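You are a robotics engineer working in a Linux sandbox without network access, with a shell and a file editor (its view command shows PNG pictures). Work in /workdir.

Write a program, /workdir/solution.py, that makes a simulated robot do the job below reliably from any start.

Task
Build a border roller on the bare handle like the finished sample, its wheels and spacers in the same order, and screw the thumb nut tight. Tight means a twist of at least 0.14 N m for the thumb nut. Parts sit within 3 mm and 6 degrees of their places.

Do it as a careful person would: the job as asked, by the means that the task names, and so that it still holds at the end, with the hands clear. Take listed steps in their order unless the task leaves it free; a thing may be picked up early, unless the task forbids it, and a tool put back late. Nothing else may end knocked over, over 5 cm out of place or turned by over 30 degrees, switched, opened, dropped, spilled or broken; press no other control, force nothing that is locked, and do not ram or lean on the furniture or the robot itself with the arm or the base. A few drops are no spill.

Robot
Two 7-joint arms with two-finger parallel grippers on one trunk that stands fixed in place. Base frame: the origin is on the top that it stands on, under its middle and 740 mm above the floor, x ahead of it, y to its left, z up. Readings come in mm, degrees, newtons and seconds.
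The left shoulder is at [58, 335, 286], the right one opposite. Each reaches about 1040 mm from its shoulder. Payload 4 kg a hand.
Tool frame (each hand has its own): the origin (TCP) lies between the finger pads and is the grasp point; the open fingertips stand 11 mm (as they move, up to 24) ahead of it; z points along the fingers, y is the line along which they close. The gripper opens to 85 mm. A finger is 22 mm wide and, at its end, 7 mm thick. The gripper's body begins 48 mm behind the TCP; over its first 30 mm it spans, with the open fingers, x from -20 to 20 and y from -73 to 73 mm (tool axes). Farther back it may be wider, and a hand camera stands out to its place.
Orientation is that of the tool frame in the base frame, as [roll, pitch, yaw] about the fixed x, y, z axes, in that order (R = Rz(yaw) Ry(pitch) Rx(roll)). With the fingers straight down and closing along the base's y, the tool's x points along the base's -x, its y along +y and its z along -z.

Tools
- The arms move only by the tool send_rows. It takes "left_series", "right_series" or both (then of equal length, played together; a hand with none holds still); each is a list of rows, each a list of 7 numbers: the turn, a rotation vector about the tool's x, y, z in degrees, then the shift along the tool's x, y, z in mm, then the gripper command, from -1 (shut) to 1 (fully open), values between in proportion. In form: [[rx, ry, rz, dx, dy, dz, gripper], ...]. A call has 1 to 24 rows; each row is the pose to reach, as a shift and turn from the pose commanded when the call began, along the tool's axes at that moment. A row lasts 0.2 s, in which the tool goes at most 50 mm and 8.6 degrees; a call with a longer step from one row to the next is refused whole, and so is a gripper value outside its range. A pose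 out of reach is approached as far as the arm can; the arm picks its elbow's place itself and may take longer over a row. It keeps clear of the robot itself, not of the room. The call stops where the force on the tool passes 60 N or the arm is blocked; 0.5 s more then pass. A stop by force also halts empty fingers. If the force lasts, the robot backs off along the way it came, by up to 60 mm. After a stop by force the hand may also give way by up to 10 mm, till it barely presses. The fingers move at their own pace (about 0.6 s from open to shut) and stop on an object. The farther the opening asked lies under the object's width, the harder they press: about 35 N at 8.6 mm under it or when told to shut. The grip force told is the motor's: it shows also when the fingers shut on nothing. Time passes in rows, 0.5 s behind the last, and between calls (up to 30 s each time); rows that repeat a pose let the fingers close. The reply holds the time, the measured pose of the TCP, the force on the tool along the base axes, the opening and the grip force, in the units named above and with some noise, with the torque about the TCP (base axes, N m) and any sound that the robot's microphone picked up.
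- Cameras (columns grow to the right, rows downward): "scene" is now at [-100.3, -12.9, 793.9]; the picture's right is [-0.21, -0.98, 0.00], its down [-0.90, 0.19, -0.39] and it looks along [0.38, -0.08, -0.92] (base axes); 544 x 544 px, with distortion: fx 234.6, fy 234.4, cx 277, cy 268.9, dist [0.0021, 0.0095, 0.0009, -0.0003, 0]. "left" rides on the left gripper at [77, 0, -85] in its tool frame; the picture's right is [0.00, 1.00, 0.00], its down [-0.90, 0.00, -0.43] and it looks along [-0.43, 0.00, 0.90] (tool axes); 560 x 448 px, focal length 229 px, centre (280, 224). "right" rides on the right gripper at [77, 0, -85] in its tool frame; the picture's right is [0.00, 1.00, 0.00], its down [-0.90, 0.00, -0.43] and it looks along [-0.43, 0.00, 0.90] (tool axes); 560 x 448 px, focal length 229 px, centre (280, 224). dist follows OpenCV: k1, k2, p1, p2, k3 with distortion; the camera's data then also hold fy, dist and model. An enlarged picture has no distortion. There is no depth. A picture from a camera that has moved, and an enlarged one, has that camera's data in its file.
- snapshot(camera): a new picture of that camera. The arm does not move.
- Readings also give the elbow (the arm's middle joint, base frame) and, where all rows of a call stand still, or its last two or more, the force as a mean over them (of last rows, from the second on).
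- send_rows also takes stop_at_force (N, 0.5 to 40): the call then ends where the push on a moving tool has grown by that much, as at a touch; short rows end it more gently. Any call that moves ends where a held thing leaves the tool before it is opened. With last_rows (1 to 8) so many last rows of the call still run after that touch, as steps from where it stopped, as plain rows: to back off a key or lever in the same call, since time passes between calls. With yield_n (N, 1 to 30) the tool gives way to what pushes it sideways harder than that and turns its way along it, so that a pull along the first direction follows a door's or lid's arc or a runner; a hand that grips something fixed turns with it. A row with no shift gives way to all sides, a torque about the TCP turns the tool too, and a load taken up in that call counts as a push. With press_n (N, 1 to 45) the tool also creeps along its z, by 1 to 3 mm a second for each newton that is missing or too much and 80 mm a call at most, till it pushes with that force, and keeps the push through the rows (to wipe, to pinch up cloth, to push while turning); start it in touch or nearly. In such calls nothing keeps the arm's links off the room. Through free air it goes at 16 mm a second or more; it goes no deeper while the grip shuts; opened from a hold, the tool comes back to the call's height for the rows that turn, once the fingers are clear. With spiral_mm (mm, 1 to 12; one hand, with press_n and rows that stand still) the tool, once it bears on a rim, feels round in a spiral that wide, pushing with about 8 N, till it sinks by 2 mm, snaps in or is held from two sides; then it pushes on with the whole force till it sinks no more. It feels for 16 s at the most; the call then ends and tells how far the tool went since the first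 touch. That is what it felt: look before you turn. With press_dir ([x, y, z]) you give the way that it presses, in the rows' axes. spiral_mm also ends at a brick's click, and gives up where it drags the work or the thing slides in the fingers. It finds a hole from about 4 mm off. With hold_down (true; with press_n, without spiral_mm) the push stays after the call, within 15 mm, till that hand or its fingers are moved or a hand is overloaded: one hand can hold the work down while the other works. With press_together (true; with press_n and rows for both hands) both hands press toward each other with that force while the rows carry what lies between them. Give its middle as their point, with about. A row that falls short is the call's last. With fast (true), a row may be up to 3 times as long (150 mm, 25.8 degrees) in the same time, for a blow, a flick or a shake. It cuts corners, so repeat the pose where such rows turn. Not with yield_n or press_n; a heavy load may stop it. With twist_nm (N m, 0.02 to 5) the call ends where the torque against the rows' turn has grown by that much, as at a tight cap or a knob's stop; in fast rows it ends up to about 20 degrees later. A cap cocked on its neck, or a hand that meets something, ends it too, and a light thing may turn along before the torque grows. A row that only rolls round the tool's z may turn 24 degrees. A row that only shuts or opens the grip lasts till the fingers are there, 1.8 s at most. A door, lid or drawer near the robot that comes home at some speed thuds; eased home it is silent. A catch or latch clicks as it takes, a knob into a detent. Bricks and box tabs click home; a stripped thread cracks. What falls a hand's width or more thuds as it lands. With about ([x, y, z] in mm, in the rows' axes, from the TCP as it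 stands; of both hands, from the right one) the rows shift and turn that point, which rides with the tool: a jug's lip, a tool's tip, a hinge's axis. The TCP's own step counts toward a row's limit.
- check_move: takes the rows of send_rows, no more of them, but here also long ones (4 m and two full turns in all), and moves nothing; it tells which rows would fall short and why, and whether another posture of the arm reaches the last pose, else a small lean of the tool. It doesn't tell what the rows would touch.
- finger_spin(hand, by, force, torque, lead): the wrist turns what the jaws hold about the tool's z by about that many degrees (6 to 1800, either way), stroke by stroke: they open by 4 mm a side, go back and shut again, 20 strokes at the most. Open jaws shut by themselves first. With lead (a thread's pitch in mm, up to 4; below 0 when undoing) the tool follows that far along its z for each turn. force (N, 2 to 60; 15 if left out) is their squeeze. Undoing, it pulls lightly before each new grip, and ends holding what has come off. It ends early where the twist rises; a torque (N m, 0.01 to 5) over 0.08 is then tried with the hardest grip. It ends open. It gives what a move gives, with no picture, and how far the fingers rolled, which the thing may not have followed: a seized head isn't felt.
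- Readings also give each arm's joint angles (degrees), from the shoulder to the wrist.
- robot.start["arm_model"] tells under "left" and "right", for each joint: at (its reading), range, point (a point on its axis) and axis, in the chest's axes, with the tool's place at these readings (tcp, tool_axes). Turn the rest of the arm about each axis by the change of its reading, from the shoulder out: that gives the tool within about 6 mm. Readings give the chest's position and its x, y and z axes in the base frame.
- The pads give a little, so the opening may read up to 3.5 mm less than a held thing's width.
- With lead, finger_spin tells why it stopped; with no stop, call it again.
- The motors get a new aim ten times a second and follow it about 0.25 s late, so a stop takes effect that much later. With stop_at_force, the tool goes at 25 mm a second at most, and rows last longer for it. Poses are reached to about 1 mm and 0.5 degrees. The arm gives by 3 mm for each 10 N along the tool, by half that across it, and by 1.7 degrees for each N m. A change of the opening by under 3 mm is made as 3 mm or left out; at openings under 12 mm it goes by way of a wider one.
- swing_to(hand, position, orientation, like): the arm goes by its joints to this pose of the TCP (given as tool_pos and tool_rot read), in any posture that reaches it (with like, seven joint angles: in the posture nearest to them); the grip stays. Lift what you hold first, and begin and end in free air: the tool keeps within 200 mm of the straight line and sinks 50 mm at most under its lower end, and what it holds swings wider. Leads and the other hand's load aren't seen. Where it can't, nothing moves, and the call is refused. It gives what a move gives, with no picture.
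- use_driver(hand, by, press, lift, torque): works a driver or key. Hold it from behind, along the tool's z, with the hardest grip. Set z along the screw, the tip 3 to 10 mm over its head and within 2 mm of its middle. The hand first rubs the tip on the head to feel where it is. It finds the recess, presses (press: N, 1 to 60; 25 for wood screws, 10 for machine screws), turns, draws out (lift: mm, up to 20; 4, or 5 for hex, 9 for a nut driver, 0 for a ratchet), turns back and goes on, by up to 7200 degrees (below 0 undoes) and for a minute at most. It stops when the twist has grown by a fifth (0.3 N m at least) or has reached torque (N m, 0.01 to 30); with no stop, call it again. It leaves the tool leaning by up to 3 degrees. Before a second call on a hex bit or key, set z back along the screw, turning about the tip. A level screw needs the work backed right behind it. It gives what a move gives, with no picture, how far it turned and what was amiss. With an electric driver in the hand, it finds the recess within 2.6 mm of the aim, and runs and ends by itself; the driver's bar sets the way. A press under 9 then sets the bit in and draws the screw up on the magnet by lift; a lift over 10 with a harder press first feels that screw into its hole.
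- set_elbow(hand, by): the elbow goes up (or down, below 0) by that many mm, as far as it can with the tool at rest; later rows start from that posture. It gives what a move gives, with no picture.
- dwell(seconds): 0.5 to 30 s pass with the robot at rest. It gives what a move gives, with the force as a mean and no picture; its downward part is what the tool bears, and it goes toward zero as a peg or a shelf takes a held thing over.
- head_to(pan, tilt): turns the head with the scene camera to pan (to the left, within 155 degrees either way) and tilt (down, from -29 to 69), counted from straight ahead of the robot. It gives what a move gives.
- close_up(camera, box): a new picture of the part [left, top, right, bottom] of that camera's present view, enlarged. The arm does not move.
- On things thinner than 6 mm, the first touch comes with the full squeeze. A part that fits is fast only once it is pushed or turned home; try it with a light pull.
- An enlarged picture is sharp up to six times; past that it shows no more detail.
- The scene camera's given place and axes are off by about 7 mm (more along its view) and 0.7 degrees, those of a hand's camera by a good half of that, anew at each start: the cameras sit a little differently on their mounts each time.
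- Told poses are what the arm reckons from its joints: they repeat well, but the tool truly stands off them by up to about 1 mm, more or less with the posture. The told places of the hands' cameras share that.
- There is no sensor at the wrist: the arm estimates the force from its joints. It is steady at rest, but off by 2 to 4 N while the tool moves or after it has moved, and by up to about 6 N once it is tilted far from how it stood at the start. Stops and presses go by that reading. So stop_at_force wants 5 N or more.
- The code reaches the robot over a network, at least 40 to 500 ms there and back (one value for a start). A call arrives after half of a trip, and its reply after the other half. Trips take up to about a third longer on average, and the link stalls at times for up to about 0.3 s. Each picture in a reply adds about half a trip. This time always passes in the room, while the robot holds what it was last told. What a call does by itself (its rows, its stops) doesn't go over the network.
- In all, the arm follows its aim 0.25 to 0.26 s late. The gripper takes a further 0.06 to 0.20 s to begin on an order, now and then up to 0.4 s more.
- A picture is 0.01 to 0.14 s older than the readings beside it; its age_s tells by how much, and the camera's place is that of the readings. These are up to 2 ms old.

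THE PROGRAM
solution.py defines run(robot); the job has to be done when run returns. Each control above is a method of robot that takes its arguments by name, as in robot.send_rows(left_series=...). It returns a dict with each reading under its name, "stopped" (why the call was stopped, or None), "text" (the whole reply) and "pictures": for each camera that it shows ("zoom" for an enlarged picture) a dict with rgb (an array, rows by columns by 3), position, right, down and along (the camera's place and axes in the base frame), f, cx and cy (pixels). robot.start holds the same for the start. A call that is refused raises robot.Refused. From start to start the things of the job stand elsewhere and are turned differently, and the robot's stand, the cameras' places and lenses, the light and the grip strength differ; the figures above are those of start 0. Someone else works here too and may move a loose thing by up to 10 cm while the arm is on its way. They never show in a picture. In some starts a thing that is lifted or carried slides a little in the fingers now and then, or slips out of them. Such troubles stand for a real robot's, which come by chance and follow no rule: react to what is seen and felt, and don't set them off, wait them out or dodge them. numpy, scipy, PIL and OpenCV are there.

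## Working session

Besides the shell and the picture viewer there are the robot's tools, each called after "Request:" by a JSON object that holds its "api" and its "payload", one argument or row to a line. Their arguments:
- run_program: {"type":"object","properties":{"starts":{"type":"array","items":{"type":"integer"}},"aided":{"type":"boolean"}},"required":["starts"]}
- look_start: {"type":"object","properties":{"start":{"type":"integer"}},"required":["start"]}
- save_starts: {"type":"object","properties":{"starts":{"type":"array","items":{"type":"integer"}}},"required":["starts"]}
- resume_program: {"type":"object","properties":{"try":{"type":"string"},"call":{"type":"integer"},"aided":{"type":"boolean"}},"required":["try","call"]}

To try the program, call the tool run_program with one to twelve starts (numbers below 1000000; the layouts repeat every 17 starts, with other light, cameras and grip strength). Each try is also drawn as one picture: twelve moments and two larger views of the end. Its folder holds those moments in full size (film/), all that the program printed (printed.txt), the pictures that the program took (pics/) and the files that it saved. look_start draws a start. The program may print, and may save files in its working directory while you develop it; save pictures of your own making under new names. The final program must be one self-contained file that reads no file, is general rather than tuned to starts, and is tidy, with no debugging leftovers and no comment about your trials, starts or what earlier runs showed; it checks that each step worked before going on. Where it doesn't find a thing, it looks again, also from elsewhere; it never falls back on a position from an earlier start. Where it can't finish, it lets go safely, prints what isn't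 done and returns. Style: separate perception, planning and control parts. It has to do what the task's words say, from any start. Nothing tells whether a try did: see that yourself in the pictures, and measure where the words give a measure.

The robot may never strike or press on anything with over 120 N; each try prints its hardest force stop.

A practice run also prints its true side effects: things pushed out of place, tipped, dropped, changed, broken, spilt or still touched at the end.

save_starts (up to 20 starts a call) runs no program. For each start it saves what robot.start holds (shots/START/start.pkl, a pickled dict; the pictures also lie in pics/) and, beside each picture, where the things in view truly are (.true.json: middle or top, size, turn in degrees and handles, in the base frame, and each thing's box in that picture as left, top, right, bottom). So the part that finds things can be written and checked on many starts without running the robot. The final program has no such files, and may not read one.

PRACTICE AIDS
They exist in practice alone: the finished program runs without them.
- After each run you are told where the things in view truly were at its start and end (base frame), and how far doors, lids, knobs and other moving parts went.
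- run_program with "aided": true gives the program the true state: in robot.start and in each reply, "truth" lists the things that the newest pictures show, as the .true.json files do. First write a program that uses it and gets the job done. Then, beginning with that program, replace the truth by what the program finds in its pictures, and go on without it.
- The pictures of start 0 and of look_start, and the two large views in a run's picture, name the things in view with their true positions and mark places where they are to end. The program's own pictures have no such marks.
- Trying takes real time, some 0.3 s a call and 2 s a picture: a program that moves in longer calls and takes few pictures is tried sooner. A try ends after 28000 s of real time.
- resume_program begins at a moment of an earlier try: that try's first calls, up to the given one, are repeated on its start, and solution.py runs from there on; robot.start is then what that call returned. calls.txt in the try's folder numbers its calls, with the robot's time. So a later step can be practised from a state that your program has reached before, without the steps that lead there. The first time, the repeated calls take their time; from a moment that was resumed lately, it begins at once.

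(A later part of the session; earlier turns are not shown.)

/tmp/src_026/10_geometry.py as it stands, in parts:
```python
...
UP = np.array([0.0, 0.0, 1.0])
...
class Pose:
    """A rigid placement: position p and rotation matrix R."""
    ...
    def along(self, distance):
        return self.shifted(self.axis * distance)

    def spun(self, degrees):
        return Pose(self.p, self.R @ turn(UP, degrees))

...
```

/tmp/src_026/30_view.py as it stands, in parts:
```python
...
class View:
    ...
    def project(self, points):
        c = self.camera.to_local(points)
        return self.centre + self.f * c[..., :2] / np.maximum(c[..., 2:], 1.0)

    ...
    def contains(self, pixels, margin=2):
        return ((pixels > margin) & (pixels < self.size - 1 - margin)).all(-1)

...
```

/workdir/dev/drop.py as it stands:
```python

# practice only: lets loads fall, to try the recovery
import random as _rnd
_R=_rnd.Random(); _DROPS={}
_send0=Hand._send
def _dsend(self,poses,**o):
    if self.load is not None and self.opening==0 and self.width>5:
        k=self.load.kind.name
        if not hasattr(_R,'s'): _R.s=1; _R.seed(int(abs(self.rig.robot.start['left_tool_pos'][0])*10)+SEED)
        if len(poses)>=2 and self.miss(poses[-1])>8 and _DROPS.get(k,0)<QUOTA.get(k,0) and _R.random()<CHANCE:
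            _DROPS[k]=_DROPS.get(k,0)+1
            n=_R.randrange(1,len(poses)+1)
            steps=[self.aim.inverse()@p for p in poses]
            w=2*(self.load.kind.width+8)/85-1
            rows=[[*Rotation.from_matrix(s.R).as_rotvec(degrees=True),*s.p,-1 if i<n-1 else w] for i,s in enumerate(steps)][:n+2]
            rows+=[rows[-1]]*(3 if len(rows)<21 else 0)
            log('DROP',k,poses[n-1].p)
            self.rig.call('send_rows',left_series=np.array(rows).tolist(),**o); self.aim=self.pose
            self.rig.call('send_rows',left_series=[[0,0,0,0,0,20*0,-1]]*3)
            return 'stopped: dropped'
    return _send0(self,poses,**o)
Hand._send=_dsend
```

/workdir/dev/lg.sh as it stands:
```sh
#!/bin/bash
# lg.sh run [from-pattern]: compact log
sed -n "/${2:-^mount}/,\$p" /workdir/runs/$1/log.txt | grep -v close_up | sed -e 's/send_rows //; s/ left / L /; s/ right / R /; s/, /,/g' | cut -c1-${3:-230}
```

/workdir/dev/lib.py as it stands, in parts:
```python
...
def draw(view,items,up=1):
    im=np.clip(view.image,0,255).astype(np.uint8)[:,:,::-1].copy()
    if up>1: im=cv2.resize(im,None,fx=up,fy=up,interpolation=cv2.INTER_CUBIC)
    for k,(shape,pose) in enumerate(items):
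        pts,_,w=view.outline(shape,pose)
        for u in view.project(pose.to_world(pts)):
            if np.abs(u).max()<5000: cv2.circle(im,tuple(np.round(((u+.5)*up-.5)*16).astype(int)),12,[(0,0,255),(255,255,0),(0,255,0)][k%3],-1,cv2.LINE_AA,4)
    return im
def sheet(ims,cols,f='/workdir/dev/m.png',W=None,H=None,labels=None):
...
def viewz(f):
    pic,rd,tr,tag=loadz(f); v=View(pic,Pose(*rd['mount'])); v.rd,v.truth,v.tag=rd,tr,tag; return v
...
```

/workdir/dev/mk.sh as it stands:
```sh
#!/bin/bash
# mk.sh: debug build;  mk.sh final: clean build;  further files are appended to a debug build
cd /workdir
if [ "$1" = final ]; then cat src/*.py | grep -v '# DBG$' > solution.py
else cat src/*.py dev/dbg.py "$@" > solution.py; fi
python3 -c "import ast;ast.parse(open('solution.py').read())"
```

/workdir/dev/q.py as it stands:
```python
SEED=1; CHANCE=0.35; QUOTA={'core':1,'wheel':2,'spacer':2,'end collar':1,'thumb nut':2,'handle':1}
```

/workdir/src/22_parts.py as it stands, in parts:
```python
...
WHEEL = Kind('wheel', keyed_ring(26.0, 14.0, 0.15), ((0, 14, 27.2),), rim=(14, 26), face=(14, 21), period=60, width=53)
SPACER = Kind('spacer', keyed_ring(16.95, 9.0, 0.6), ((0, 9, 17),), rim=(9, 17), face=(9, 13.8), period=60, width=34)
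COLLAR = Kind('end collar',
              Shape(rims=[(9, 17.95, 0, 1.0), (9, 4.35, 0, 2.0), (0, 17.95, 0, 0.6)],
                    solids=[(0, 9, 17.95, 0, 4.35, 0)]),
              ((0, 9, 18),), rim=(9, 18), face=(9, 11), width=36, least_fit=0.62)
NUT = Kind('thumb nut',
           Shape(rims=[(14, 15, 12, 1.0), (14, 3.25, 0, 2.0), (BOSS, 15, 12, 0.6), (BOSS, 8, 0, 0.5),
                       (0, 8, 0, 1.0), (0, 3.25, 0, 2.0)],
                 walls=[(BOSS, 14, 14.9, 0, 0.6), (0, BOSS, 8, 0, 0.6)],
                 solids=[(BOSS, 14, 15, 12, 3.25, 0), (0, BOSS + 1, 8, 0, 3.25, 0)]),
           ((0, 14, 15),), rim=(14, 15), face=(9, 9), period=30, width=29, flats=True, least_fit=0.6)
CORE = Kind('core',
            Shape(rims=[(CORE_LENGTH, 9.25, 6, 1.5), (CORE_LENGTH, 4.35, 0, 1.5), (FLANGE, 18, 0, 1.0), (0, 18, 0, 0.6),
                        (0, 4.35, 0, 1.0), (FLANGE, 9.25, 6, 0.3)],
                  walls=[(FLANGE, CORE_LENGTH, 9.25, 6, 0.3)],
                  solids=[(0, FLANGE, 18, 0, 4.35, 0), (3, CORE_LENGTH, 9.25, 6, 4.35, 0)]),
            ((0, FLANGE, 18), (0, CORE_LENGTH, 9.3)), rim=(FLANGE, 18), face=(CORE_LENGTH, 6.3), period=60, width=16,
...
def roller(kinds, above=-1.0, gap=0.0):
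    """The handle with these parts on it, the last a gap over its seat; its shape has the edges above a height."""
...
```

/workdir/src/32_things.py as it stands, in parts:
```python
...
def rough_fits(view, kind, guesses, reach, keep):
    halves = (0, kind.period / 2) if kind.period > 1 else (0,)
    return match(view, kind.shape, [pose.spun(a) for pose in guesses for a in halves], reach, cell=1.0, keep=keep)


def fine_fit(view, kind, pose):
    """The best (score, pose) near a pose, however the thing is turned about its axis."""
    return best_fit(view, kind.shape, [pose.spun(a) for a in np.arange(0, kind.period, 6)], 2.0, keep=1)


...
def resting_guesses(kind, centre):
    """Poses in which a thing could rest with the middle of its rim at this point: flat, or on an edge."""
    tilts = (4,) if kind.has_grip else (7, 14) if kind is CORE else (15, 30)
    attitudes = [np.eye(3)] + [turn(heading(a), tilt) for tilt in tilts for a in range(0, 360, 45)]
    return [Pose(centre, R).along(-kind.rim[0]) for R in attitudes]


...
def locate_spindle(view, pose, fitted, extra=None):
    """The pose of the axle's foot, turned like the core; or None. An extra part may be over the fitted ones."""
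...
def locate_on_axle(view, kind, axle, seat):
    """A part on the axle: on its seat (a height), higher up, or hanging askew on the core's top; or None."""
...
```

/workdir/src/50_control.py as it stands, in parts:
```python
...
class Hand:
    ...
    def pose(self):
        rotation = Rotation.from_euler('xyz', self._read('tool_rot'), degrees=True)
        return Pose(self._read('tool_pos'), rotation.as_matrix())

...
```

```bash
cd /workdir; cat > /tmp/n3.py <<'E'
exec(open('/workdir/dev/lib.py').read())
import re
def log(*a): pass
ORDER=[CORE,WHEEL,SPACER,WHEEL,SPACER,WHEEL,COLLAR,NUT]
for run in sorted(glob.glob('runs/026_*')+glob.glob('runs/021_*')):
    txt=open(f'{run}/log.txt').read()
    A=re.findall(r'# (\d+) close_up left spindle\nspindle \[.*?\] \[(.*?)\] \S+ (\S+)\n# (\d+) close_up left seat\nseat thumb nut(.*)',txt)
    axle=Pose(np.array(A[0][1].split(),float)-85*UP); out=[]
    for a,top,key,m,old in A[1:]:
        t0=time.time()
        axle=locate_spindle(viewz(f'{run}/z{int(a):04d}.pkl'),axle,ORDER[:7],NUT); t=time.time()-t0
        v=viewz(f'{run}/z{int(m):04d}.pkl'); v.blockers=[(roller(ORDER[:7]).shape,axle)]
        s=locate_on_axle(v,NUT,axle,83)
        out.append(s and round(s.pose.p[2]-axle.p[2]-83,2))
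    print(run,out,round(t,1))
E
python3 /tmp/n3.py; sed -i 's/SEED=1/SEED=7/' dev/q.py; dev/mk.sh dev/drop.py dev/q.py
```

```text
runs/021_start0 [4.51, 0.36] 3.0
runs/021_start1 [4.58, 0.44] 3.1
runs/021_start10 [None, 4.35, 0.36] 3.2
runs/021_start13 [4.37, 1.01] 3.3
runs/021_start14 [4.55, 1.44] 3.2
runs/021_start15 [3.58, 0.1] 3.1
runs/021_start2 [4.42, 0.13] 3.2
runs/021_start3 [4.33, -0.12] 3.1
runs/021_start5 [4.64, 0.21] 3.2
runs/021_start7 [4.39, 0.02] 3.3
runs/021_start8 [4.6, 0.26] 3.2
runs/021_start9 [4.77, 0.35, 0.21] 3.3
runs/026_start102 [4.41, 0.27] 3.2
runs/026_start103 [3.78, -0.08] 3.2
runs/026_start104 [4.65, 0.03] 3.3
runs/026_start105 [None, 4.93, 1.49] 3.3
runs/026_start106 [4.43, 0.2] 3.4
runs/026_start107 [5.03, 0.44] 3.5
runs/026_start108 [5.67, 0.49] 3.4
runs/026_start109 [5.87, 1.82, 1.82, 1.39] 3.2
runs/026_start110 [4.71, 0.38] 3.1
runs/026_start111 [4.43, 0.48] 3.3
runs/026_start112 [4.33, 0.12] 3.2
runs/026_start113 [4.39, 1.46] 3.2
```

Request:
{"api": "run_program", "payload": {
  "starts": [11,12,13,14,15,16,20,27],
  "aided": true
}}

```text
start 11: the program ran to its end; ended at 910 s after 368 calls; force stops 0; side effects: none; picture: runs/027_start11/film.png
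truly, at the start (base frame, mm): roller handle middle [273.0, 42.0, 54.0], turned -156.0 degrees; roller core middle [167.0, 69.0, 32.0], turned 114.0 degrees; pink pattern wheel middle [631.0, 242.0, 15.0], turned -13.0 degrees; black spacer middle [161.0, -81.0, 13.0], turned -166.0 degrees; green pattern wheel middle [204.0, -155.0, 15.0], turned -43.0 degrees; black spacer middle [486.0, 169.0, 13.0], turned 176.0 degrees; yellow pattern wheel middle [413.0, -28.0, 15.0], turned 96.0 degrees; end collar middle [78.0, -161.0, 5.0], turned 52.0 degrees; thumb nut middle [482.0, 76.0, 15.0], turned -30.0 degrees; sample roller middle [486.0, 267.0, 56.0], turned 45.0 degrees; roller parts board middle [371.0, 67.0, 4.0], turned 45.0 degrees; green t-shirt middle [416.0, 422.0, 23.0], its own corners (two of the hem, then the upper outer ends) [[493.0, 373.0, 2.0], [485.0, 464.0, 15.0], [439.0, 523.0, 11.0], [369.0, 325.0, 1.0]], the middle of its top edge [364.0, 521.0, 14.0], 24% lying open
truly, at the end (base frame, mm): roller handle middle [290.0, 46.0, 54.0], turned -154.0 degrees; pink pattern wheel middle [347.0, 75.0, 27.0], turned -8.0 degrees; green pattern wheel middle [347.0, 75.0, 50.0], turned -68.0 degrees; black spacer middle [347.0, 75.0, 38.0], turned 172.0 degrees; yellow pattern wheel middle [347.0, 75.0, 73.0], turned 112.0 degrees; end collar middle [347.0, 75.0, 85.0], turned 55.0 degrees; thumb nut middle [347.0, 74.0, 98.0], turned -57.0 degrees; green t-shirt middle [416.0, 422.0, 23.0], its own corners (two of the hem, then the upper outer ends) [[493.0, 373.0, 2.0], [485.0, 464.0, 15.0], [439.0, 523.0, 11.0], [369.0, 325.0, 1.0]], the middle of its top edge [364.0, 521.0, 14.0], 24% lying open; sample roller middle [486.0, 267.0, 56.0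], turned 45.0 degrees; lantern post middle [574.0, 581.0, 65.0], turned 45.0 degrees; lantern post middle [613.0, 542.0, 65.0], turned 45.0 degrees; purple lantern panel middle [558.0, 637.0, 57.0], turned 45.0 degrees; green lantern panel middle [534.0, 661.0, 57.0], turned 45.0 degrees; purple lantern panel middle [510.0, 685.0, 57.0], turned 45.0 degrees; lantern post middle [614.0, 621.0, 65.0], turned 45.0 degrees; lantern post middle [653.0, 582.0, 65.0], turned 45.0 degrees
Trying again: the core slipped out of the fingers.
Trying again: the spacer slipped out of the fingers.
Trying again: the wheel slipped out of the fingers.
Trying again: the wheel slipped out of the fingers.
Trying again: the thumb nut slipped out of the fingers.
Trying again: the thumb nut slipped out of the fingers.
Trying again: the thumb nut slipped out of the fingers.
The roller is built like the sample, and its thumb nut is tight.

start 12: the program ran to its end; ended at 752 s after 316 calls; force stops 0; side effects: none; picture: runs/027_start12/film.png
truly, at the start (base frame, mm): roller handle middle [310.0, 48.0, 54.0], turned -130.0 degrees; roller core middle [404.0, -29.0, 40.0], turned 147.0 degrees; pink pattern wheel middle [599.0, 244.0, 15.0], turned 156.0 degrees; black spacer middle [107.0, -54.0, 13.0], turned 174.0 degrees; green pattern wheel middle [182.0, -175.0, 15.0], turned -180.0 degrees; black spacer middle [523.0, 144.0, 13.0], turned -178.0 degrees; yellow pattern wheel middle [337.0, -51.0, 15.0], turned -135.0 degrees; end collar middle [133.0, 17.0, 5.0], turned -107.0 degrees; thumb nut middle [511.0, 64.0, 15.0], turned -159.0 degrees; sample roller middle [486.0, 267.0, 56.0], turned 45.0 degrees; roller parts board middle [371.0, 67.0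, 4.0], turned 45.0 degrees; green t-shirt middle [416.0, 421.0, 23.0], its own corners (two of the hem, then the upper outer ends) [[493.0, 372.0, 2.0], [485.0, 464.0, 15.0], [439.0, 523.0, 11.0], [369.0, 325.0, 1.0]], the middle of its top edge [364.0, 520.0, 14.0], 24% lying open
truly, at the end (base frame, mm): roller handle middle [316.0, 43.0, 54.0], turned -121.0 degrees; roller core middle [348.0, 98.0, 48.0], turned -175.0 degrees; pink pattern wheel middle [348.0, 98.0, 27.0], turned 125.0 degrees; green pattern wheel middle [348.0, 98.0, 50.0], turned -175.0 degrees; black spacer middle [348.0, 97.0, 61.0], turned -174.0 degrees; yellow pattern wheel middle [348.0, 98.0, 73.0], turned -114.0 degrees; end collar middle [348.0, 98.0, 85.0], turned -87.0 degrees; thumb nut middle [348.0, 98.0, 98.0], turned -158.0 degrees; green t-shirt middle [416.0, 421.0, 23.0], its own corners (two of the hem, then the upper outer ends) [[493.0, 372.0, 2.0], [485.0, 464.0, 15.0], [439.0, 523.0, 11.0], [369.0, 325.0, 1.0]], the middle of its top edge [364.0, 520.0, 14.0], 24% lying open; sample roller middle [486.0, 266.0, 56.0], turned 45.0 degrees; lantern post middle [574.0, 581.0, 65.0], turned 45.0 degrees; lantern post middle [613.0, 542.0, 65.0], turned 45.0 degrees; purple lantern panel middle [558.0, 637.0, 57.0], turned 45.0 degrees; green lantern panel middle [534.0, 661.0, 57.0], turned 45.0 degrees; purple lantern panel middle [510.0, 685.0, 57.0], turned 45.0 degrees; lantern post middle [614.0, 621.0, 65.0], turned 45.0 degrees
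Trying again: the core does not slide on.
Trying again: the wheel slipped out of the fingers.
Trying again: the wheel slipped out of the fingers.
The roller is built like the sample, and its thumb nut is tight.

start 13: the program ran to its end; ended at 1905 s after 631 calls; force stops 0; side effects: none; picture: runs/027_start13/film.png
truly, at the start (base frame, mm): roller handle middle [342.0, 123.0, 54.0], turned 45.0 degrees; roller core middle [157.0, 67.0, 13.0], turned 62.0 degrees; pink pattern wheel middle [552.0, 119.0, 15.0], turned -3.0 degrees; black spacer middle [187.0, -69.0, 13.0], turned 159.0 degrees; green pattern wheel middle [181.0, -222.0, 13.0], turned -73.0 degrees; black spacer middle [585.0, 255.0, 13.0], turned 148.0 degrees; yellow pattern wheel middle [308.0, -20.0, 15.0], turned -100.0 degrees; end collar middle [139.0, -141.0, 13.0], turned -94.0 degrees; thumb nut middle [465.0, 35.0, 15.0], turned -43.0 degrees; sample roller middle [486.0, 267.0, 56.0], turned 45.0 degrees; green t-shirt middle [416.0, 422.0, 23.0], its own corners (two of the hem, then the upper outer ends) [[493.0, 373.0, 2.0], [485.0, 464.0, 15.0], [439.0, 523.0, 11.0], [369.0, 325.0, 1.0]], the middle of its top edge [364.0, 521.0, 14.0], 24% lying open; roller parts board middle [371.0, 67.0, 4.0], turned 45.0 degrees; lantern post middle [613.0, 542.0, 65.0], turned 45.0 degrees; lantern post middle [574.0, 581.0, 65.0], turned 45.0 degrees
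truly, at the end (base frame, mm): roller handle middle [332.0, 90.0, 54.0], turned -165.0 degrees; roller core middle [393.0, 108.0, 48.0], turned 129.0 degrees; pink pattern wheel middle [393.0, 108.0, 27.0], turned 10.0 degrees; black spacer middle [208.0, 63.0, 17.0], turned 58.0 degrees; green pattern wheel middle [394.0, 108.0, 50.0], turned -111.0 degrees; black spacer middle [393.0, 107.0, 39.0], turned 129.0 degrees; yellow pattern wheel middle [308.0, -20.0, 15.0], turned -100.0 degrees; end collar middle [139.0, -141.0, 13.0], turned -94.0 degrees; thumb nut middle [465.0, 35.0, 15.0], turned -43.0 degrees; green t-shirt middle [416.0, 422.0, 23.0], its own corners (two of the hem, then the upper outer ends) [[493.0, 373.0, 2.0], [485.0, 464.0, 15.0], [439.0, 523.0, 11.0], [369.0, 325.0, 1.0]], the middle of its top edge [364.0, 521.0, 14.0], 24% lying open; sample roller middle [486.0, 267.0, 56.0], turned 45.0 degrees; lantern post middle [574.0, 581.0, 65.0], turned 45.0 degrees; lantern post middle [613.0, 542.0, 65.0], turned 45.0 degrees; purple lantern panel middle [558.0, 637.0, 57.0], turned 45.0 degrees; green lantern panel middle [534.0, 661.0, 57.0], turned 45.0 degrees; purple lantern panel middle [510.0, 685.0, 57.0], turned 45.0 degrees
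Trying again: the handle slipped out of the fingers.
Trying again: the core slipped out of the fingers.
Trying again: the left hand cannot reach [ 272. -117.   88.].
Trying again: the core is not where it was.
Trying again: the wheel slipped out of the fingers.
Trying again: the wheel slipped out of the fingers.
Trying again: the wheel is not where it was.
Trying again: the spacer slipped out of the fingers.
Trying again: the spacer is nowhere in sight.
Trying again: the spacer is nowhere in sight.
Trying again: the spacer is nowhere in sight.
Trying again: the spacer is nowhere in sight.
Trying again: the spacer is nowhere in sight.
Trying again: the spacer is nowhere in sight.
Giving up: the spacer is nowhere in sight. Not done: fitting spacer, wheel, end collar, thumb nut; tightening the thumb nut.

start 14: the program ran to its end; ended at 1225 s after 471 calls; force stops 0; side effects: none; picture: runs/027_start14/film.png
truly, at the start (base frame, mm): roller handle middle [231.0, 115.0, 52.0], turned 126.0 degrees; roller core middle [177.0, 52.0, 36.0], turned -10.0 degrees; pink pattern wheel middle [502.0, 113.0, 15.0], turned 45.0 degrees; black spacer middle [275.0, -81.0, 13.0], turned 112.0 degrees; green pattern wheel middle [148.0, -215.0, 7.0], turned -140.0 degrees; black spacer middle [594.0, 194.0, 13.0], turned 105.0 degrees; yellow pattern wheel middle [344.0, 0.0, 15.0], turned -125.0 degrees; end collar middle [109.0, 5.0, 5.0], turned -166.0 degrees; thumb nut middle [484.0, 34.0, 15.0], turned -11.0 degrees; sample roller middle [486.0, 267.0, 56.0], turned 45.0 degrees; green t-shirt middle [416.0, 422.0, 23.0], its own corners (two of the hem, then the upper outer ends) [[493.0, 373.0, 2.0], [485.0, 464.0, 15.0], [439.0, 523.0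, 11.0], [369.0, 325.0, 1.0]], the middle of its top edge [364.0, 521.0, 14.0], 24% lying open; roller parts board middle [371.0, 67.0, 4.0], turned 45.0 degrees; lantern post middle [613.0, 542.0, 65.0], turned 45.0 degrees; lantern post middle [574.0, 581.0, 65.0], turned 45.0 degrees; lantern post middle [653.0, 582.0, 65.0], turned 45.0 degrees; lantern post middle [614.0, 621.0, 65.0], turned 45.0 degrees
truly, at the end (base frame, mm): roller handle middle [332.0, 89.0, 54.0], turned -165.0 degrees; pink pattern wheel middle [393.0, 106.0, 27.0], turned 47.0 degrees; green pattern wheel middle [393.0, 106.0, 50.0], turned -133.0 degrees; black spacer middle [393.0, 106.0, 38.0], turned 107.0 degrees; yellow pattern wheel middle [393.0, 106.0, 73.0], turned -134.0 degrees; end collar middle [393.0, 106.0, 85.0], turned -11.0 degrees; thumb nut middle [393.0, 106.0, 98.0], turned -32.0 degrees; green t-shirt middle [416.0, 422.0, 23.0], its own corners (two of the hem, then the upper outer ends) [[493.0, 373.0, 2.0], [485.0, 464.0, 15.0], [439.0, 523.0, 11.0], [369.0, 325.0, 1.0]], the middle of its top edge [364.0, 521.0, 14.0], 24% lying open; sample roller middle [486.0, 266.0, 56.0], turned 45.0 degrees; lantern post middle [574.0, 581.0, 65.0], turned 45.0 degrees; lantern post middle [613.0, 542.0, 65.0], turned 45.0 degrees; purple lantern panel middle [558.0, 637.0, 57.0], turned 45.0 degrees; green lantern panel middle [534.0, 661.0, 57.0], turned 45.0 degrees; purple lantern panel middle [510.0, 685.0, 57.0], turned 45.0 degrees; lantern post middle [614.0, 621.0, 65.0], turned 45.0 degrees; lantern post middle [653.0, 582.0, 65.0], turned 45.0 degrees
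Trying again: the core slipped out of the fingers.
Trying again: the wheel slipped out of the fingers.
Trying again: the wheel slipped out of the fingers.
Trying again: the spacer slipped out of the fingers.
Trying again: the spacer slipped out of the fingers.
Trying again: the spacer got caught on the axle.
Trying again: the end collar slipped out of the fingers.
Trying again: the thumb nut slipped out of the fingers.
Trying again: the thumb nut slipped out of the fingers.
The roller is built like the sample, and its thumb nut is tight.

start 15: the program ran to its end; ended at 1306 s after 430 calls; force stops 0; side effects: none; picture: runs/027_start15/film.png
truly, at the start (base frame, mm): roller handle middle [354.0, 27.0, 54.0], turned 114.0 degrees; roller core middle [233.0, 17.0, 40.0], turned 45.0 degrees; pink pattern wheel middle [502.0, 117.0, 15.0], turned 45.0 degrees; black spacer middle [158.0, -10.0, 13.0], turned -20.0 degrees; green pattern wheel middle [98.0, -122.0, 15.0], turned -61.0 degrees; black spacer middle [584.0, 218.0, 13.0], turned -140.0 degrees; yellow pattern wheel middle [297.0, -67.0, 15.0], turned 45.0 degrees; end collar middle [167.0, -190.0, 13.0], turned -55.0 degrees; thumb nut middle [438.0, 96.0, 15.0], turned -169.0 degrees; sample roller middle [485.0, 270.0, 56.0], turned 45.0 degrees; roller parts board middle [371.0, 71.0, 4.0], turned 45.0 degrees; green t-shirt middle [416.0, 422.0, 23.0], its own corners (two of the hem, then the upper outer ends) [[493.0, 373.0, 2.0], [485.0, 464.0, 15.0], [439.0, 523.0, 11.0], [369.0, 325.0, 1.0]], the middle of its top edge [364.0, 521.0, 14.0], 24% lying open; lantern post middle [613.0, 542.0, 65.0], turned 45.0 degrees; lantern post middle [574.0, 581.0, 65.0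], turned 45.0 degrees; lantern post middle [653.0, 582.0, 65.0], turned 45.0 degrees
truly, at the end (base frame, mm): roller handle middle [344.0, 66.0, 54.0], turned -75.0 degrees; roller core middle [328.0, 128.0, 48.0], turned -150.0 degrees; pink pattern wheel middle [326.0, 131.0, 84.0], turned 29.0 degrees; black spacer middle [158.0, -10.0, 13.0], turned -20.0 degrees; green pattern wheel middle [98.0, -122.0, 15.0], turned -61.0 degrees; black spacer middle [584.0, 218.0, 13.0], turned -140.0 degrees; yellow pattern wheel middle [297.0, -67.0, 15.0], turned 45.0 degrees; end collar middle [167.0, -190.0, 13.0], turned -55.0 degrees; thumb nut middle [438.0, 96.0, 15.0], turned -169.0 degrees; green t-shirt middle [416.0, 422.0, 23.0], its own corners (two of the hem, then the upper outer ends) [[493.0, 373.0, 2.0], [485.0, 464.0, 15.0], [439.0, 523.0, 11.0], [369.0, 325.0, 1.0]], the middle of its top edge [364.0, 521.0, 14.0], 24% lying open; sample roller middle [485.0, 270.0, 56.0], turned 45.0 degrees; lantern post middle [574.0, 581.0, 65.0], turned 45.0 degrees; lantern post middle [613.0, 542.0, 65.0], turned 45.0 degrees; purple lantern panel middle [558.0, 637.0, 57.0], turned 45.0 degrees; lantern post middle [614.0, 621.0, 65.0], turned 45.0 degrees; purple lantern panel middle [510.0, 685.0, 57.0], turned 45.0 degrees
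Trying again: the handle slipped out of the fingers.
Trying again: the core slipped out of the fingers.
Trying again: the wheel slipped out of the fingers.
Trying again: the wheel slipped out of the fingers.
Trying again: the handle is not where it was.
Trying again: the wheel is nowhere in sight.
Trying again: the handle is not where it was.
Trying again: the wheel is nowhere in sight.
Trying again: the wheel is nowhere in sight.
Giving up: the wheel is nowhere in sight. Not done: fitting wheel, spacer, wheel, spacer, wheel, end collar, thumb nut; tightening the thumb nut.

start 16: the program ran to its end; ended at 792 s after 316 calls; force stops 0; side effects: none; picture: runs/027_start16/film.png
truly, at the start (base frame, mm): roller handle middle [395.0, 123.0, 54.0], turned -17.0 degrees; roller core middle [366.0, 8.0, 40.0], turned -159.0 degrees; pink pattern wheel middle [605.0, 231.0, 15.0], turned 133.0 degrees; black spacer middle [178.0, -68.0, 13.0], turned 31.0 degrees; green pattern wheel middle [269.0, -124.0, 15.0], turned 54.0 degrees; black spacer middle [530.0, 127.0, 13.0], turned -139.0 degrees; yellow pattern wheel middle [273.0, -13.0, 15.0], turned 5.0 degrees; end collar middle [175.0, 14.0, 13.0], turned -157.0 degrees; thumb nut middle [454.0, 16.0, 15.0], turned 132.0 degrees; sample roller middle [486.0, 267.0, 56.0], turned 45.0 degrees; green t-shirt middle [416.0, 422.0, 23.0], its own corners (two of the hem, then the upper outer ends) [[493.0, 373.0, 2.0], [485.0, 464.0, 15.0], [439.0, 523.0, 11.0], [369.0, 325.0, 1.0]], the middle of its top edge [364.0, 521.0, 14.0], 24% lying open; roller parts board middle [371.0, 67.0, 4.0], turned 45.0 degrees; lantern post middle [613.0, 542.0, 65.0], turned 45.0 degrees; lantern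 post middle [574.0, 581.0, 65.0], turned 45.0 degrees; lantern post middle [653.0, 582.0, 65.0], turned 45.0 degrees; lantern post middle [614.0, 621.0, 65.0], turned 45.0 degrees
truly, at the end (base frame, mm): roller handle middle [334.0, 100.0, 54.0], turned -166.0 degrees; roller core middle [396.0, 116.0, 48.0], turned -170.0 degrees; pink pattern wheel middle [396.0, 116.0, 27.0], turned 131.0 degrees; green pattern wheel middle [396.0, 116.0, 50.0], turned 71.0 degrees; black spacer middle [396.0, 116.0, 38.0], turned -169.0 degrees; yellow pattern wheel middle [396.0, 116.0, 73.0], turned 10.0 degrees; end collar middle [396.0, 116.0, 85.0], turned -158.0 degrees; thumb nut middle [396.0, 116.0, 98.0], turned 129.0 degrees; green t-shirt middle [416.0, 422.0, 23.0], its own corners (two of the hem, then the upper outer ends) [[493.0, 373.0, 2.0], [485.0, 464.0, 15.0], [439.0, 523.0, 11.0], [369.0, 325.0, 1.0]], the middle of its top edge [364.0, 521.0, 14.0], 24% lying open; sample roller middle [486.0, 266.0, 56.0], turned 45.0 degrees; lantern post middle [574.0, 581.0, 65.0], turned 45.0 degrees; lantern post middle [613.0, 542.0, 65.0], turned 45.0 degrees; purple lantern panel middle [558.0, 637.0, 57.0], turned 45.0 degrees; green lantern panel middle [534.0, 661.0, 57.0], turned 45.0 degrees; purple lantern panel middle [510.0, 685.0, 57.0], turned 45.0 degrees; lantern post middle [614.0, 621.0, 65.0], turned 45.0 degrees
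Trying again: the core slipped out of the fingers.
Trying again: the wheel slipped out of the fingers.
Trying again: the wheel slipped out of the fingers.
Trying again: the spacer slipped out of the fingers.
The roller is built like the sample, and its thumb nut is tight.

start 20: the program ran to its end; ended at 1047 s after 417 calls; force stops 0; side effects: none; picture: runs/027_start20/film.png
truly, at the start (base frame, mm): roller handle middle [283.0, 87.0, 54.0], turned 39.0 degrees; roller core middle [131.0, 29.0, 32.0], turned -115.0 degrees; pink pattern wheel middle [532.0, 106.0, 15.0], turned 137.0 degrees; black spacer middle [33.0, -186.0, 5.0], turned 41.0 degrees; green pattern wheel middle [170.0, -112.0, 15.0], turned 173.0 degrees; black spacer middle [546.0, 225.0, 13.0], turned 179.0 degrees; yellow pattern wheel middle [364.0, -83.0, 15.0], turned 31.0 degrees; end collar middle [109.0, -223.0, 9.0], turned -64.0 degrees; thumb nut middle [462.0, -7.0, 9.0], turned -98.0 degrees; sample roller middle [450.0, 231.0, 56.0], turned 45.0 degrees; green t-shirt middle [381.0, 386.0, 23.0], its own corners (two of the hem, then the upper outer ends) [[458.0, 337.0, 2.0], [450.0, 429.0, 15.0], [404.0, 488.0, 11.0], [334.0, 290.0, 1.0]], the middle of its top edge [328.0, 485.0, 14.0], 24% lying open; lantern post middle [578.0, 507.0, 65.0], turned 45.0 degrees; lantern post middle [539.0, 546.0, 65.0], turned 45.0 degrees; lantern post middle [617.0, 547.0, 65.0], turned 45.0 degrees; roller parts board middle [336.0, 32.0, 4.0], turned 45.0 degrees; lantern post middle [578.0, 586.0, 65.0], turned 45.0 degrees
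truly, at the end (base frame, mm): roller handle middle [284.0, 23.0, 54.0], turned -166.0 degrees; pink pattern wheel middle [346.0, 39.0, 27.0], turned 151.0 degrees; green pattern wheel middle [346.0, 38.0, 50.0], turned -150.0 degrees; black spacer middle [346.0, 39.0, 61.0], turned 150.0 degrees; yellow pattern wheel middle [346.0, 39.0, 73.0], turned 30.0 degrees; end collar middle [346.0, 39.0, 85.0], turned -64.0 degrees; thumb nut middle [346.0, 39.0, 98.0], turned -89.0 degrees; green t-shirt middle [381.0, 386.0, 23.0], its own corners (two of the hem, then the upper outer ends) [[458.0, 337.0, 2.0], [450.0, 429.0, 15.0], [404.0, 488.0, 11.0], [334.0, 290.0, 1.0]], the middle of its top edge [328.0, 485.0, 14.0], 24% lying open; lantern post middle [539.0, 546.0, 65.0], turned 45.0 degrees; lantern post middle [578.0, 507.0, 65.0], turned 45.0 degrees; sample roller middle [450.0, 231.0, 56.0], turned 45.0 degrees; purple lantern panel middle [523.0, 602.0, 57.0], turned 45.0 degrees; green lantern panel middle [499.0, 626.0, 57.0], turned 45.0 degrees; lantern post middle [578.0, 586.0, 65.0], turned 45.0 degrees; purple lantern panel middle [475.0, 650.0, 57.0], turned 45.0 degrees; lantern post middle [617.0, 547.0, 65.0], turned 45.0 degrees
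Trying again: the handle slipped out of the fingers.
Trying again: the core slipped out of the fingers.
Trying again: the wheel slipped out of the fingers.
Trying again: the spacer slipped out of the fingers.
Trying again: the spacer slipped out of the fingers.
Trying again: the wheel slipped out of the fingers.
Trying again: the end collar slipped out of the fingers.
The roller is built like the sample, and its thumb nut is tight.

start 27: the program ran to its end; ended at 1197 s after 473 calls; force stops 0; side effects: none; picture: runs/027_start27/film.png
truly, at the start (base frame, mm): roller handle middle [222.0, 106.0, 52.0], turned -24.0 degrees; roller core middle [117.0, 21.0, 32.0], turned -88.0 degrees; pink pattern wheel middle [467.0, 78.0, 15.0], turned 45.0 degrees; black spacer middle [145.0, -74.0, 13.0], turned 45.0 degrees; green pattern wheel middle [178.0, -146.0, 15.0], turned -62.0 degrees; black spacer middle [548.0, 130.0, 13.0], turned -117.0 degrees; yellow pattern wheel middle [363.0, -49.0, 15.0], turned 85.0 degrees; end collar middle [95.0, -207.0, 10.0], turned -110.0 degrees; thumb nut middle [375.0, 39.0, 15.0], turned 162.0 degrees; sample roller middle [450.0, 231.0, 56.0], turned 45.0 degrees; green t-shirt middle [381.0, 386.0, 23.0], its own corners (two of the hem, then the upper outer ends) [[458.0, 337.0, 2.0], [450.0, 429.0, 15.0], [404.0, 488.0, 11.0], [334.0, 290.0, 1.0]], the middle of its top edge [328.0, 485.0, 14.0], 24% lying open; lantern post middle [578.0, 507.0, 65.0], turned 45.0 degrees; roller parts board middle [336.0, 32.0, 4.0], turned 45.0 degrees; lantern post middle [539.0, 546.0, 65.0], turned 45.0 degrees; lantern post middle [617.0, 547.0, 65.0], turned 45.0 degrees; lantern post middle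 [578.0, 586.0, 65.0], turned 45.0 degrees
truly, at the end (base frame, mm): roller handle middle [289.0, 31.0, 54.0], turned -96.0 degrees; pink pattern wheel middle [297.0, 95.0, 27.0], turned 30.0 degrees; green pattern wheel middle [297.0, 94.0, 50.0], turned -29.0 degrees; black spacer middle [296.0, 95.0, 38.0], turned -90.0 degrees; yellow pattern wheel middle [297.0, 95.0, 73.0], turned 90.0 degrees; end collar middle [296.0, 95.0, 85.0], turned -145.0 degrees; thumb nut middle [296.0, 95.0, 98.0], turned -165.0 degrees; green t-shirt middle [381.0, 386.0, 23.0], its own corners (two of the hem, then the upper outer ends) [[458.0, 337.0, 2.0], [450.0, 429.0, 15.0], [404.0, 488.0, 11.0], [334.0, 290.0, 1.0]], the middle of its top edge [328.0, 485.0, 14.0], 24% lying open; lantern post middle [539.0, 546.0, 65.0], turned 45.0 degrees; lantern post middle [578.0, 507.0, 65.0], turned 45.0 degrees; sample roller middle [450.0, 231.0, 56.0], turned 45.0 degrees; purple lantern panel middle [523.0, 602.0, 57.0], turned 45.0 degrees; green lantern panel middle [499.0, 626.0, 57.0], turned 45.0 degrees; lantern post middle [578.0, 586.0, 65.0], turned 45.0 degrees; purple lantern panel middle [475.0, 650.0, 57.0], turned 45.0 degrees; lantern post middle [617.0, 547.0, 65.0], turned 45.0 degrees
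Trying again: the core slipped out of the fingers.
Trying again: the core is not where it was.
Trying again: the wheel slipped out of the fingers.
Trying again: the wheel slipped out of the fingers.
Trying again: the spacer slipped out of the fingers.
Trying again: the spacer got caught on the axle.
Trying again: the spacer slipped out of the fingers.
Trying again: the end collar slipped out of the fingers.
Trying again: the end collar slipped out of the fingers.
Trying again: the thumb nut slipped out of the fingers.
Trying again: the thumb nut slipped out of the fingers.
The roller is built like the sample, and its thumb nut is tight.
```

```bash
cd /workdir; dev/lg.sh 027_start15 | awk '/DROP wheel/{n++} n>=2' | grep -v "^# .* w 85\|w 84" | cut -c1-150 | head -70; cat dev/show.py; grep -n "close_up left \(spindle\|seat\)" runs/027_start15/log.txt | tail -8
```

```text
DROP wheel [327.93 128.11 135.98]
# 171 390.1 L  [328.1,128.0,130.9] [180.0,0.1,-164.1] F [-1.4,-0.3,2.4] T [-0.14,0.07,-0.15] w 61.3 0.1 q [14,22,-29,121,16,41,110] 
# 172 392.0 L  [328.1,128.0,130.9] [180.0,0.1,-164.1] F [-1.5,-0.3,2.5] T [-0.13,0.06,-0.16] w 0.0 25.5 q [14,22,-29,121,16,41,110] 
TROUBLE the wheel slipped out of the fingers
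# 173 392.9 L  [328.1,128.0,140.8] [180.0,0.2,-164.1] F [-0.6,-1.5,2.1] T [0.0,0.15,-0.19] w 0.0 26.0 q [14,21,-30,120,15,42,111] 
stock 
   sample 0.77 [440.9 227.1  56.5] t0 y46 None 
   spacer 0.71 [584.2 218.9  12.5] t0 y10 [64.5 68.5 74.5] 
   thumb nut 0.89 [437.3  96.8  15. ] t0 y11 [139.  111.5  39. ] 
   wheel 0.74 [296.6 -66.9  15. ] t0 y17 [196.  172.   71.5] 
   spacer 0.63 [157.2 -10.2  12.5] t0 y10 [49. 52. 56.] 
   end collar 0.87 [ 166.3 -189.3   12.5] t0 y-0 [173. 181. 193.] 
   wheel 0.77 [  97.6 -121.3   15. ] t0 y29 [ 71.  139.5 104. ]
stock 
   sample 0.77 [440.9 227.1  56.5] t0 y46 None 
   spacer 0.71 [583.9 219.1  12.5] t0 y10 [59.  63.  68.5] 
   thumb nut 0.89 [437.   96.8  15. ] t0 y11 [154. 124.  45.] 
   wheel 0.77 [297.1 -67.   15. ] t0 y15 [191. 167.  70.] 
   spacer 0.64 [157.5 -10.4  12.5] t0 y10 [48. 50. 55.] 
   end collar 0.87 [ 166.2 -189.4   12.5] t0 y-0 [176.  186.  198.5] 
   wheel 0.77 [  97.5 -121.3   15. ] t0 y29 [ 72.5 141.  105.5]
stock 
   sample 0.77 [440.9 227.1  56.5] t0 y46 None 
   handle 0.49 [326.3 128.2  54. ] t0 y-74 None 
   spacer 0.69 [584.2 218.9  12.5] t0 y10 [61.5 65.5 71.5] 
   thumb nut 0.88 [437.1  97.   15. ] t0 y11 [144. 116.  41.] 
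   wheel 0.74 [296.7 -66.9  15. ] t0 y15 [199.  174.5  72. ] 
   spacer 0.68 [157.3 -10.2  12.5] t0 y11 [50. 53. 58.] 
   end collar 0.89 [ 166.4 -189.7   12.5] t0 y-0 [161.5 169.  179.5] 
   wheel 0.74 [  97.7 -121.4   15. ] t0 y28 [ 74.  144.5 108. ]
spindle [0.32,0.32,0.16] [326.83 128.44  93.  ] 0.08 -6.7
TROUBLE the handle is not where it was
stock 
   sample 0.77 [440.9 227.1  56.5] t0 y46 None 
   handle 0.50 [326.5 128.1  54. ] t0 y-74 None 
   spacer 0.66 [584.2 218.9  12.5] t0 y10 [52. 55. 61.] 
   thumb nut 0.88 [437.1  96.8  15. ] t0 y11 [140.5 113.   40. ] 
   wheel 0.75 [296.9 -67.1  15. ] t0 y15 [201.5 176.5  73. ] 
   spacer 0.65 [157.3 -10.4  12.5] t0 y10 [51. 54. 59.] 
   end collar 0.88 [ 166.2 -189.6   12.5] t0 y-0 [161.5 169.  178. ] 
   wheel 0.73 [  97.6 -121.3   15. ] t0 y28 [ 74.  145.  108.5]
spindle [0.33,0.33,0.15] [326.83 128.55  93.  ] 0.04 -6.5
seat wheel None
stock 
   sample 0.77 [440.9 227.1  56.5] t0 y46 None 
   spacer 0.72 [583.9 218.9  12.5] t0 y11 [56.5 60.  65. ] 
   thumb nut 0.88 [437.4  96.8  15. ] t0 y41 [141.5 113.   40. ] 
   wheel 0.75 [296.9 -66.8  15. ] t0 y17 [191.5 168.   70. ] 
   spacer 0.63 [157.3  -9.9  12.5] t0 y12 [48. 51. 55.] 
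   end collar 0.85 [ 166.1 -189.3   12.5] t0 y-0 [162.5 171.  182.5] 
   wheel 0.78 [  97.3 -121.2   15. ] t0 y29 [ 67.  131.5  97. ]
stock 
   sample 0.77 [440.9 227.1  56.5] t0 y46 None 
   handle 0.50 [326.5 128.1  54. ] t0 y-74 None 
   spacer 0.68 [584.1 218.9  12.5] t0 y10 [50.5 53.  58.5] 
   thumb nut 0.88 [437.2  96.8  15. ] t0 y11 [136.5 110.   38.5] 
   wheel 0.75 [297. -67.  15.] t0 y15 [194.5 170.5  70. ] 
   spacer 0.65 [157.4 -10.3  12.5] t0 y10 [49. 51. 57.] 
   end collar 0.89 [ 166.4 -189.4   12.5] t0 y-0 [146.5 153.5 162.5] 
   wheel 0.75 [  97.7 -121.1   15. ] t0 y29 [ 65.5 131.   97.5]
stock 
   sample 0.77 [440.9 227.1  56.5] t0 y46 None 
   handle 0.41 [326.6 128.6  54. ] t0 y-74 None 
   spacer 0.73 [583.9 219.3  12.5] t0 y10 [64. 68. 74.] 
   thumb nut 0.85 [437.3  96.8  15. ] t0 y40 [172.5 143.   53.5] 
   wheel 0.71 [297.1 -67.   15. ] t0 y77 [199. 174.  73.] 
   spacer 0.70 [157.   -9.7  12.5] t0 y10 [53. 56. 61.] 
   end collar 0.86 [ 166.4 -189.3   12.5] t0 y-6 [167.  175.5 186. ] 
   wheel 0.70 [  97.6 -121.1   15. ] t0 y28 [ 73.5 144.  107. ]
TROUBLE the wheel is nowhere in sight
exec(open('/workdir/dev/lib.py').read())
# show.py tag-regex cols W run...
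import re
tag,cols,W=sys.argv[1],int(sys.argv[2]),int(sys.argv[3]); ims=[];lb=[]
for r in sys.argv[4:]:
    for f in sorted(glob.glob(f'runs/{r}/z*.pkl')):
        pic,rd,tr,t=loadz(f)
        if re.search(tag,f[-8:-4]+' '+t): ims.append(pic['rgb'][:,:,::-1]); lb.append(f[5:-4].replace('start','')+' '+t)
sheet(ims,cols,W=W,H=W*4//5,labels=lb)
373:# 218 close_up left seat
488:# 280 close_up left spindle
547:# 312 close_up left spindle
549:# 313 close_up left seat
629:# 355 close_up left spindle
631:# 356 close_up left seat
710:# 398 close_up left spindle
712:# 399 close_up left seat
```

```bash
cd /workdir; python3 dev/show.py '^(0312|0313|0398|0399)|^03(0[3-9]|10) survey' 4 400 027_start15; dev/lg.sh 027_start15 | sed -n '/^# 16[4-9]/,/DROP/p' | cut -c1-170 | tail -12
```

```text
# 164 380.6 L {'stop_at_force': 7.0} [246.4,147.0,24.9] [-179.9,0.2,-139.5] F [-1.3,-0.7,0.9] T [-0.07,-0.3,-0.02] w 71.3 0.0 q [39,32,-7,141,27,9,68] 
# 165 382.4 L  [247.0,145.9,27.3] [-179.4,0.2,-139.7] F [2.7,-2.9,10.3] T [0.16,-0.01,-0.1] w 51.6 35.4 q [39,31,-7,141,27,9,68] 
# 166 383.5 L  [245.7,147.5,56.9] [-179.8,0.2,-139.7] F [-0.4,-0.9,-0.2] T [0.02,-0.08,-0.25] w 51.6 35.1 q [32,26,-15,139,24,17,71] 
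# 167 384.4 L  [248.0,145.3,59.4] [-179.4,-0.1,-139.7] F [-1.3,-0.7,0.3] T [0.02,-0.22,-0.22] w 51.6 36.0 q [31,25,-16,139,23,17,72] 
option 0.2 [327.44 126.94  52.92] lean 1 yaw 15 open 69
# 168 386.9 L  [373.8,138.9,142.9] [-179.5,0.2,-165.1] F [-0.8,-0.1,-0.4] T [-0.2,-0.02,-0.14] w 51.6 35.6 q [9,24,-29,115,16,45,118] 
spindle [0.72] [326.93 128.46  93.01] 0.19 0.1
held 0.72 [ 1.01  0.58 26.97] [ -0.32   0.06 -57.3 ] was [ 0.1   2.16 27.29] [ -0.22  -0.6  -57.3 ]
DROP wheel [327.93 128.11 135.98]
```

View /workdir/dev/m.png

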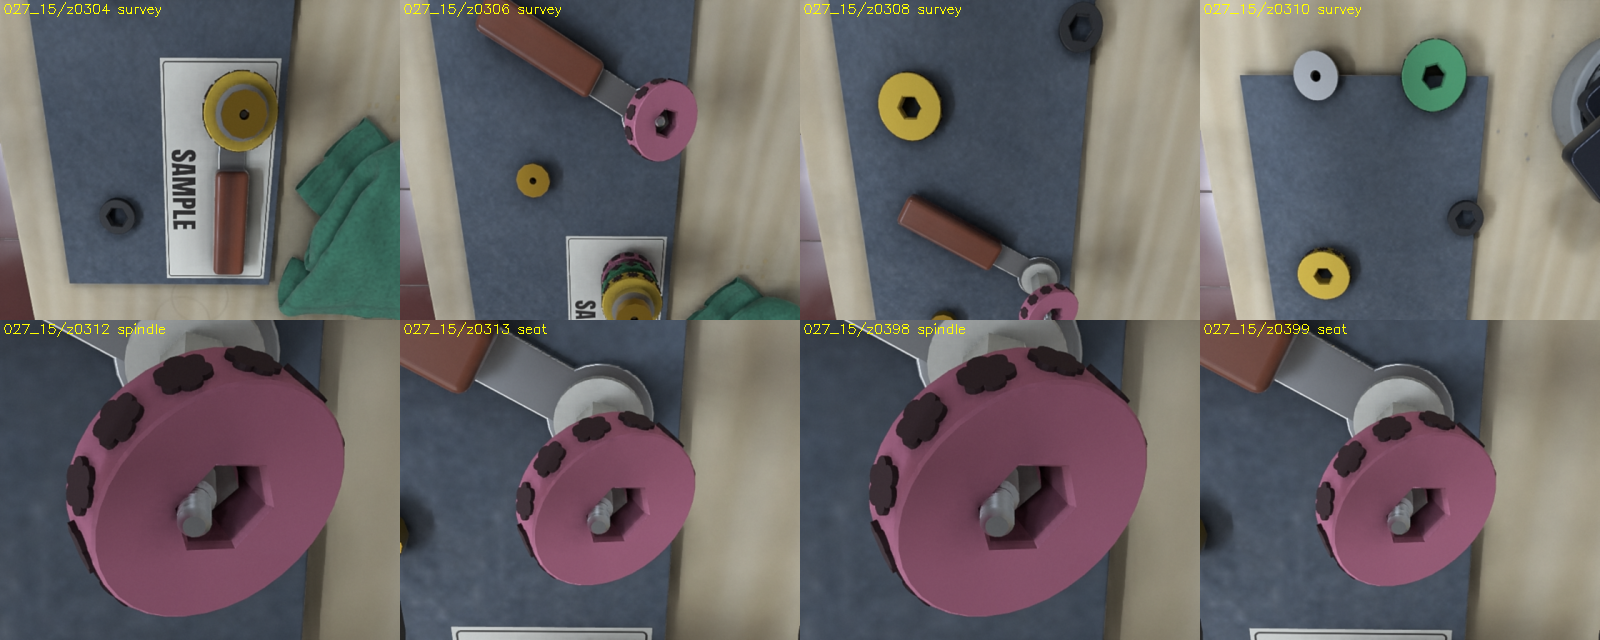

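```bash
cd /workdir; cat > /tmp/n4.py <<'E'
exec(open('/workdir/dev/lib.py').read())
ims=[];lab=[]
P=np.array([208,63,17.])
for f in sorted(glob.glob('runs/027_start13/z*.pkl'))[-20:]:
    v=viewz(f); u=v.project(P)
    if v.contains(u,10):
        im=draw(v,[],up=3); c=(u*3).astype(int); im=np.pad(im,((200,200),(200,200),(0,0)))
        ims.append(im[c[1]+50:c[1]+350,c[0]+50:c[0]+350]); lab.append(f[-8:-4])
sheet(ims,5,labels=lab); print(lab)
ORDER=[CORE,WHEEL,SPACER,WHEEL,SPACER,WHEEL,COLLAR,NUT]
v=viewz('runs/027_start15/z0313.pkl'); axle=Pose([326.83,128.55,8]).spun(-6.5); v.blockers=[(roller([CORE]).shape,axle)]
for z in (90,86,82,78):
    g=resting_guesses(WHEEL,axle.along(z).p); r=rough_fits(v,WHEEL,g,8,8)
    print(z,[(round(s,2),round(p.tilt)) for s,p in r]); 
    F=[fine_fit(v,WHEEL,p) for s,p in r]; print('   ',[(round(s,2),round(p.tilt),round(p.along(7).p[2])) for s,p in F])
E
python3 /tmp/n4.py
```

```text
['0593', '0595', '0606', '0608', '0618', '0620', '0626', '0628']
90 [(0.32, 15), (0.3, 30), (0.3, 30), (0.29, 15), (0.28, 15), (0.26, 15), (0.25, 0), (0.25, 30)]
    [(0.38, 20, 89), (0.38, 27, 90), (0.38, 27, 90), (0.38, 20, 89), (0.31, 21, 93), (0.31, 21, 93), (0.25, 5, 86), (0.31, 27, 87)]
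86 [(0.32, 15), (0.32, 15), (0.31, 30), (0.3, 30), (0.28, 15), (0.27, 30), (0.27, 15), (0.26, 30)]
    [(0.38, 20, 88), (0.38, 20, 88), (0.42, 27, 86), (0.38, 27, 87), (0.25, 18, 85), (0.28, 28, 87), (0.31, 20, 88), (0.67, 28, 84)]
82 [(0.32, 30), (0.32, 15), (0.31, 15), (0.31, 30), (0.3, 15), (0.27, 30), (0.27, 15), (0.27, 15)]
    [(0.73, 28, 84), (0.36, 20, 86), (0.37, 20, 86), (0.44, 26, 85), (0.31, 17, 85), (0.28, 27, 86), (0.34, 22, 84), (0.31, 18, 85)]
78 [(0.33, 30), (0.31, 15), (0.3, 30), (0.29, 15), (0.28, 15), (0.27, 30), (0.27, 30), (0.27, 30)]
    [(0.72, 27, 83), (0.35, 19, 85), (0.72, 27, 83), (0.29, 17, 83), (0.26, 19, 82), (0.23, 27, 80), (0.72, 28, 84), (0.25, 37, 82)]
```

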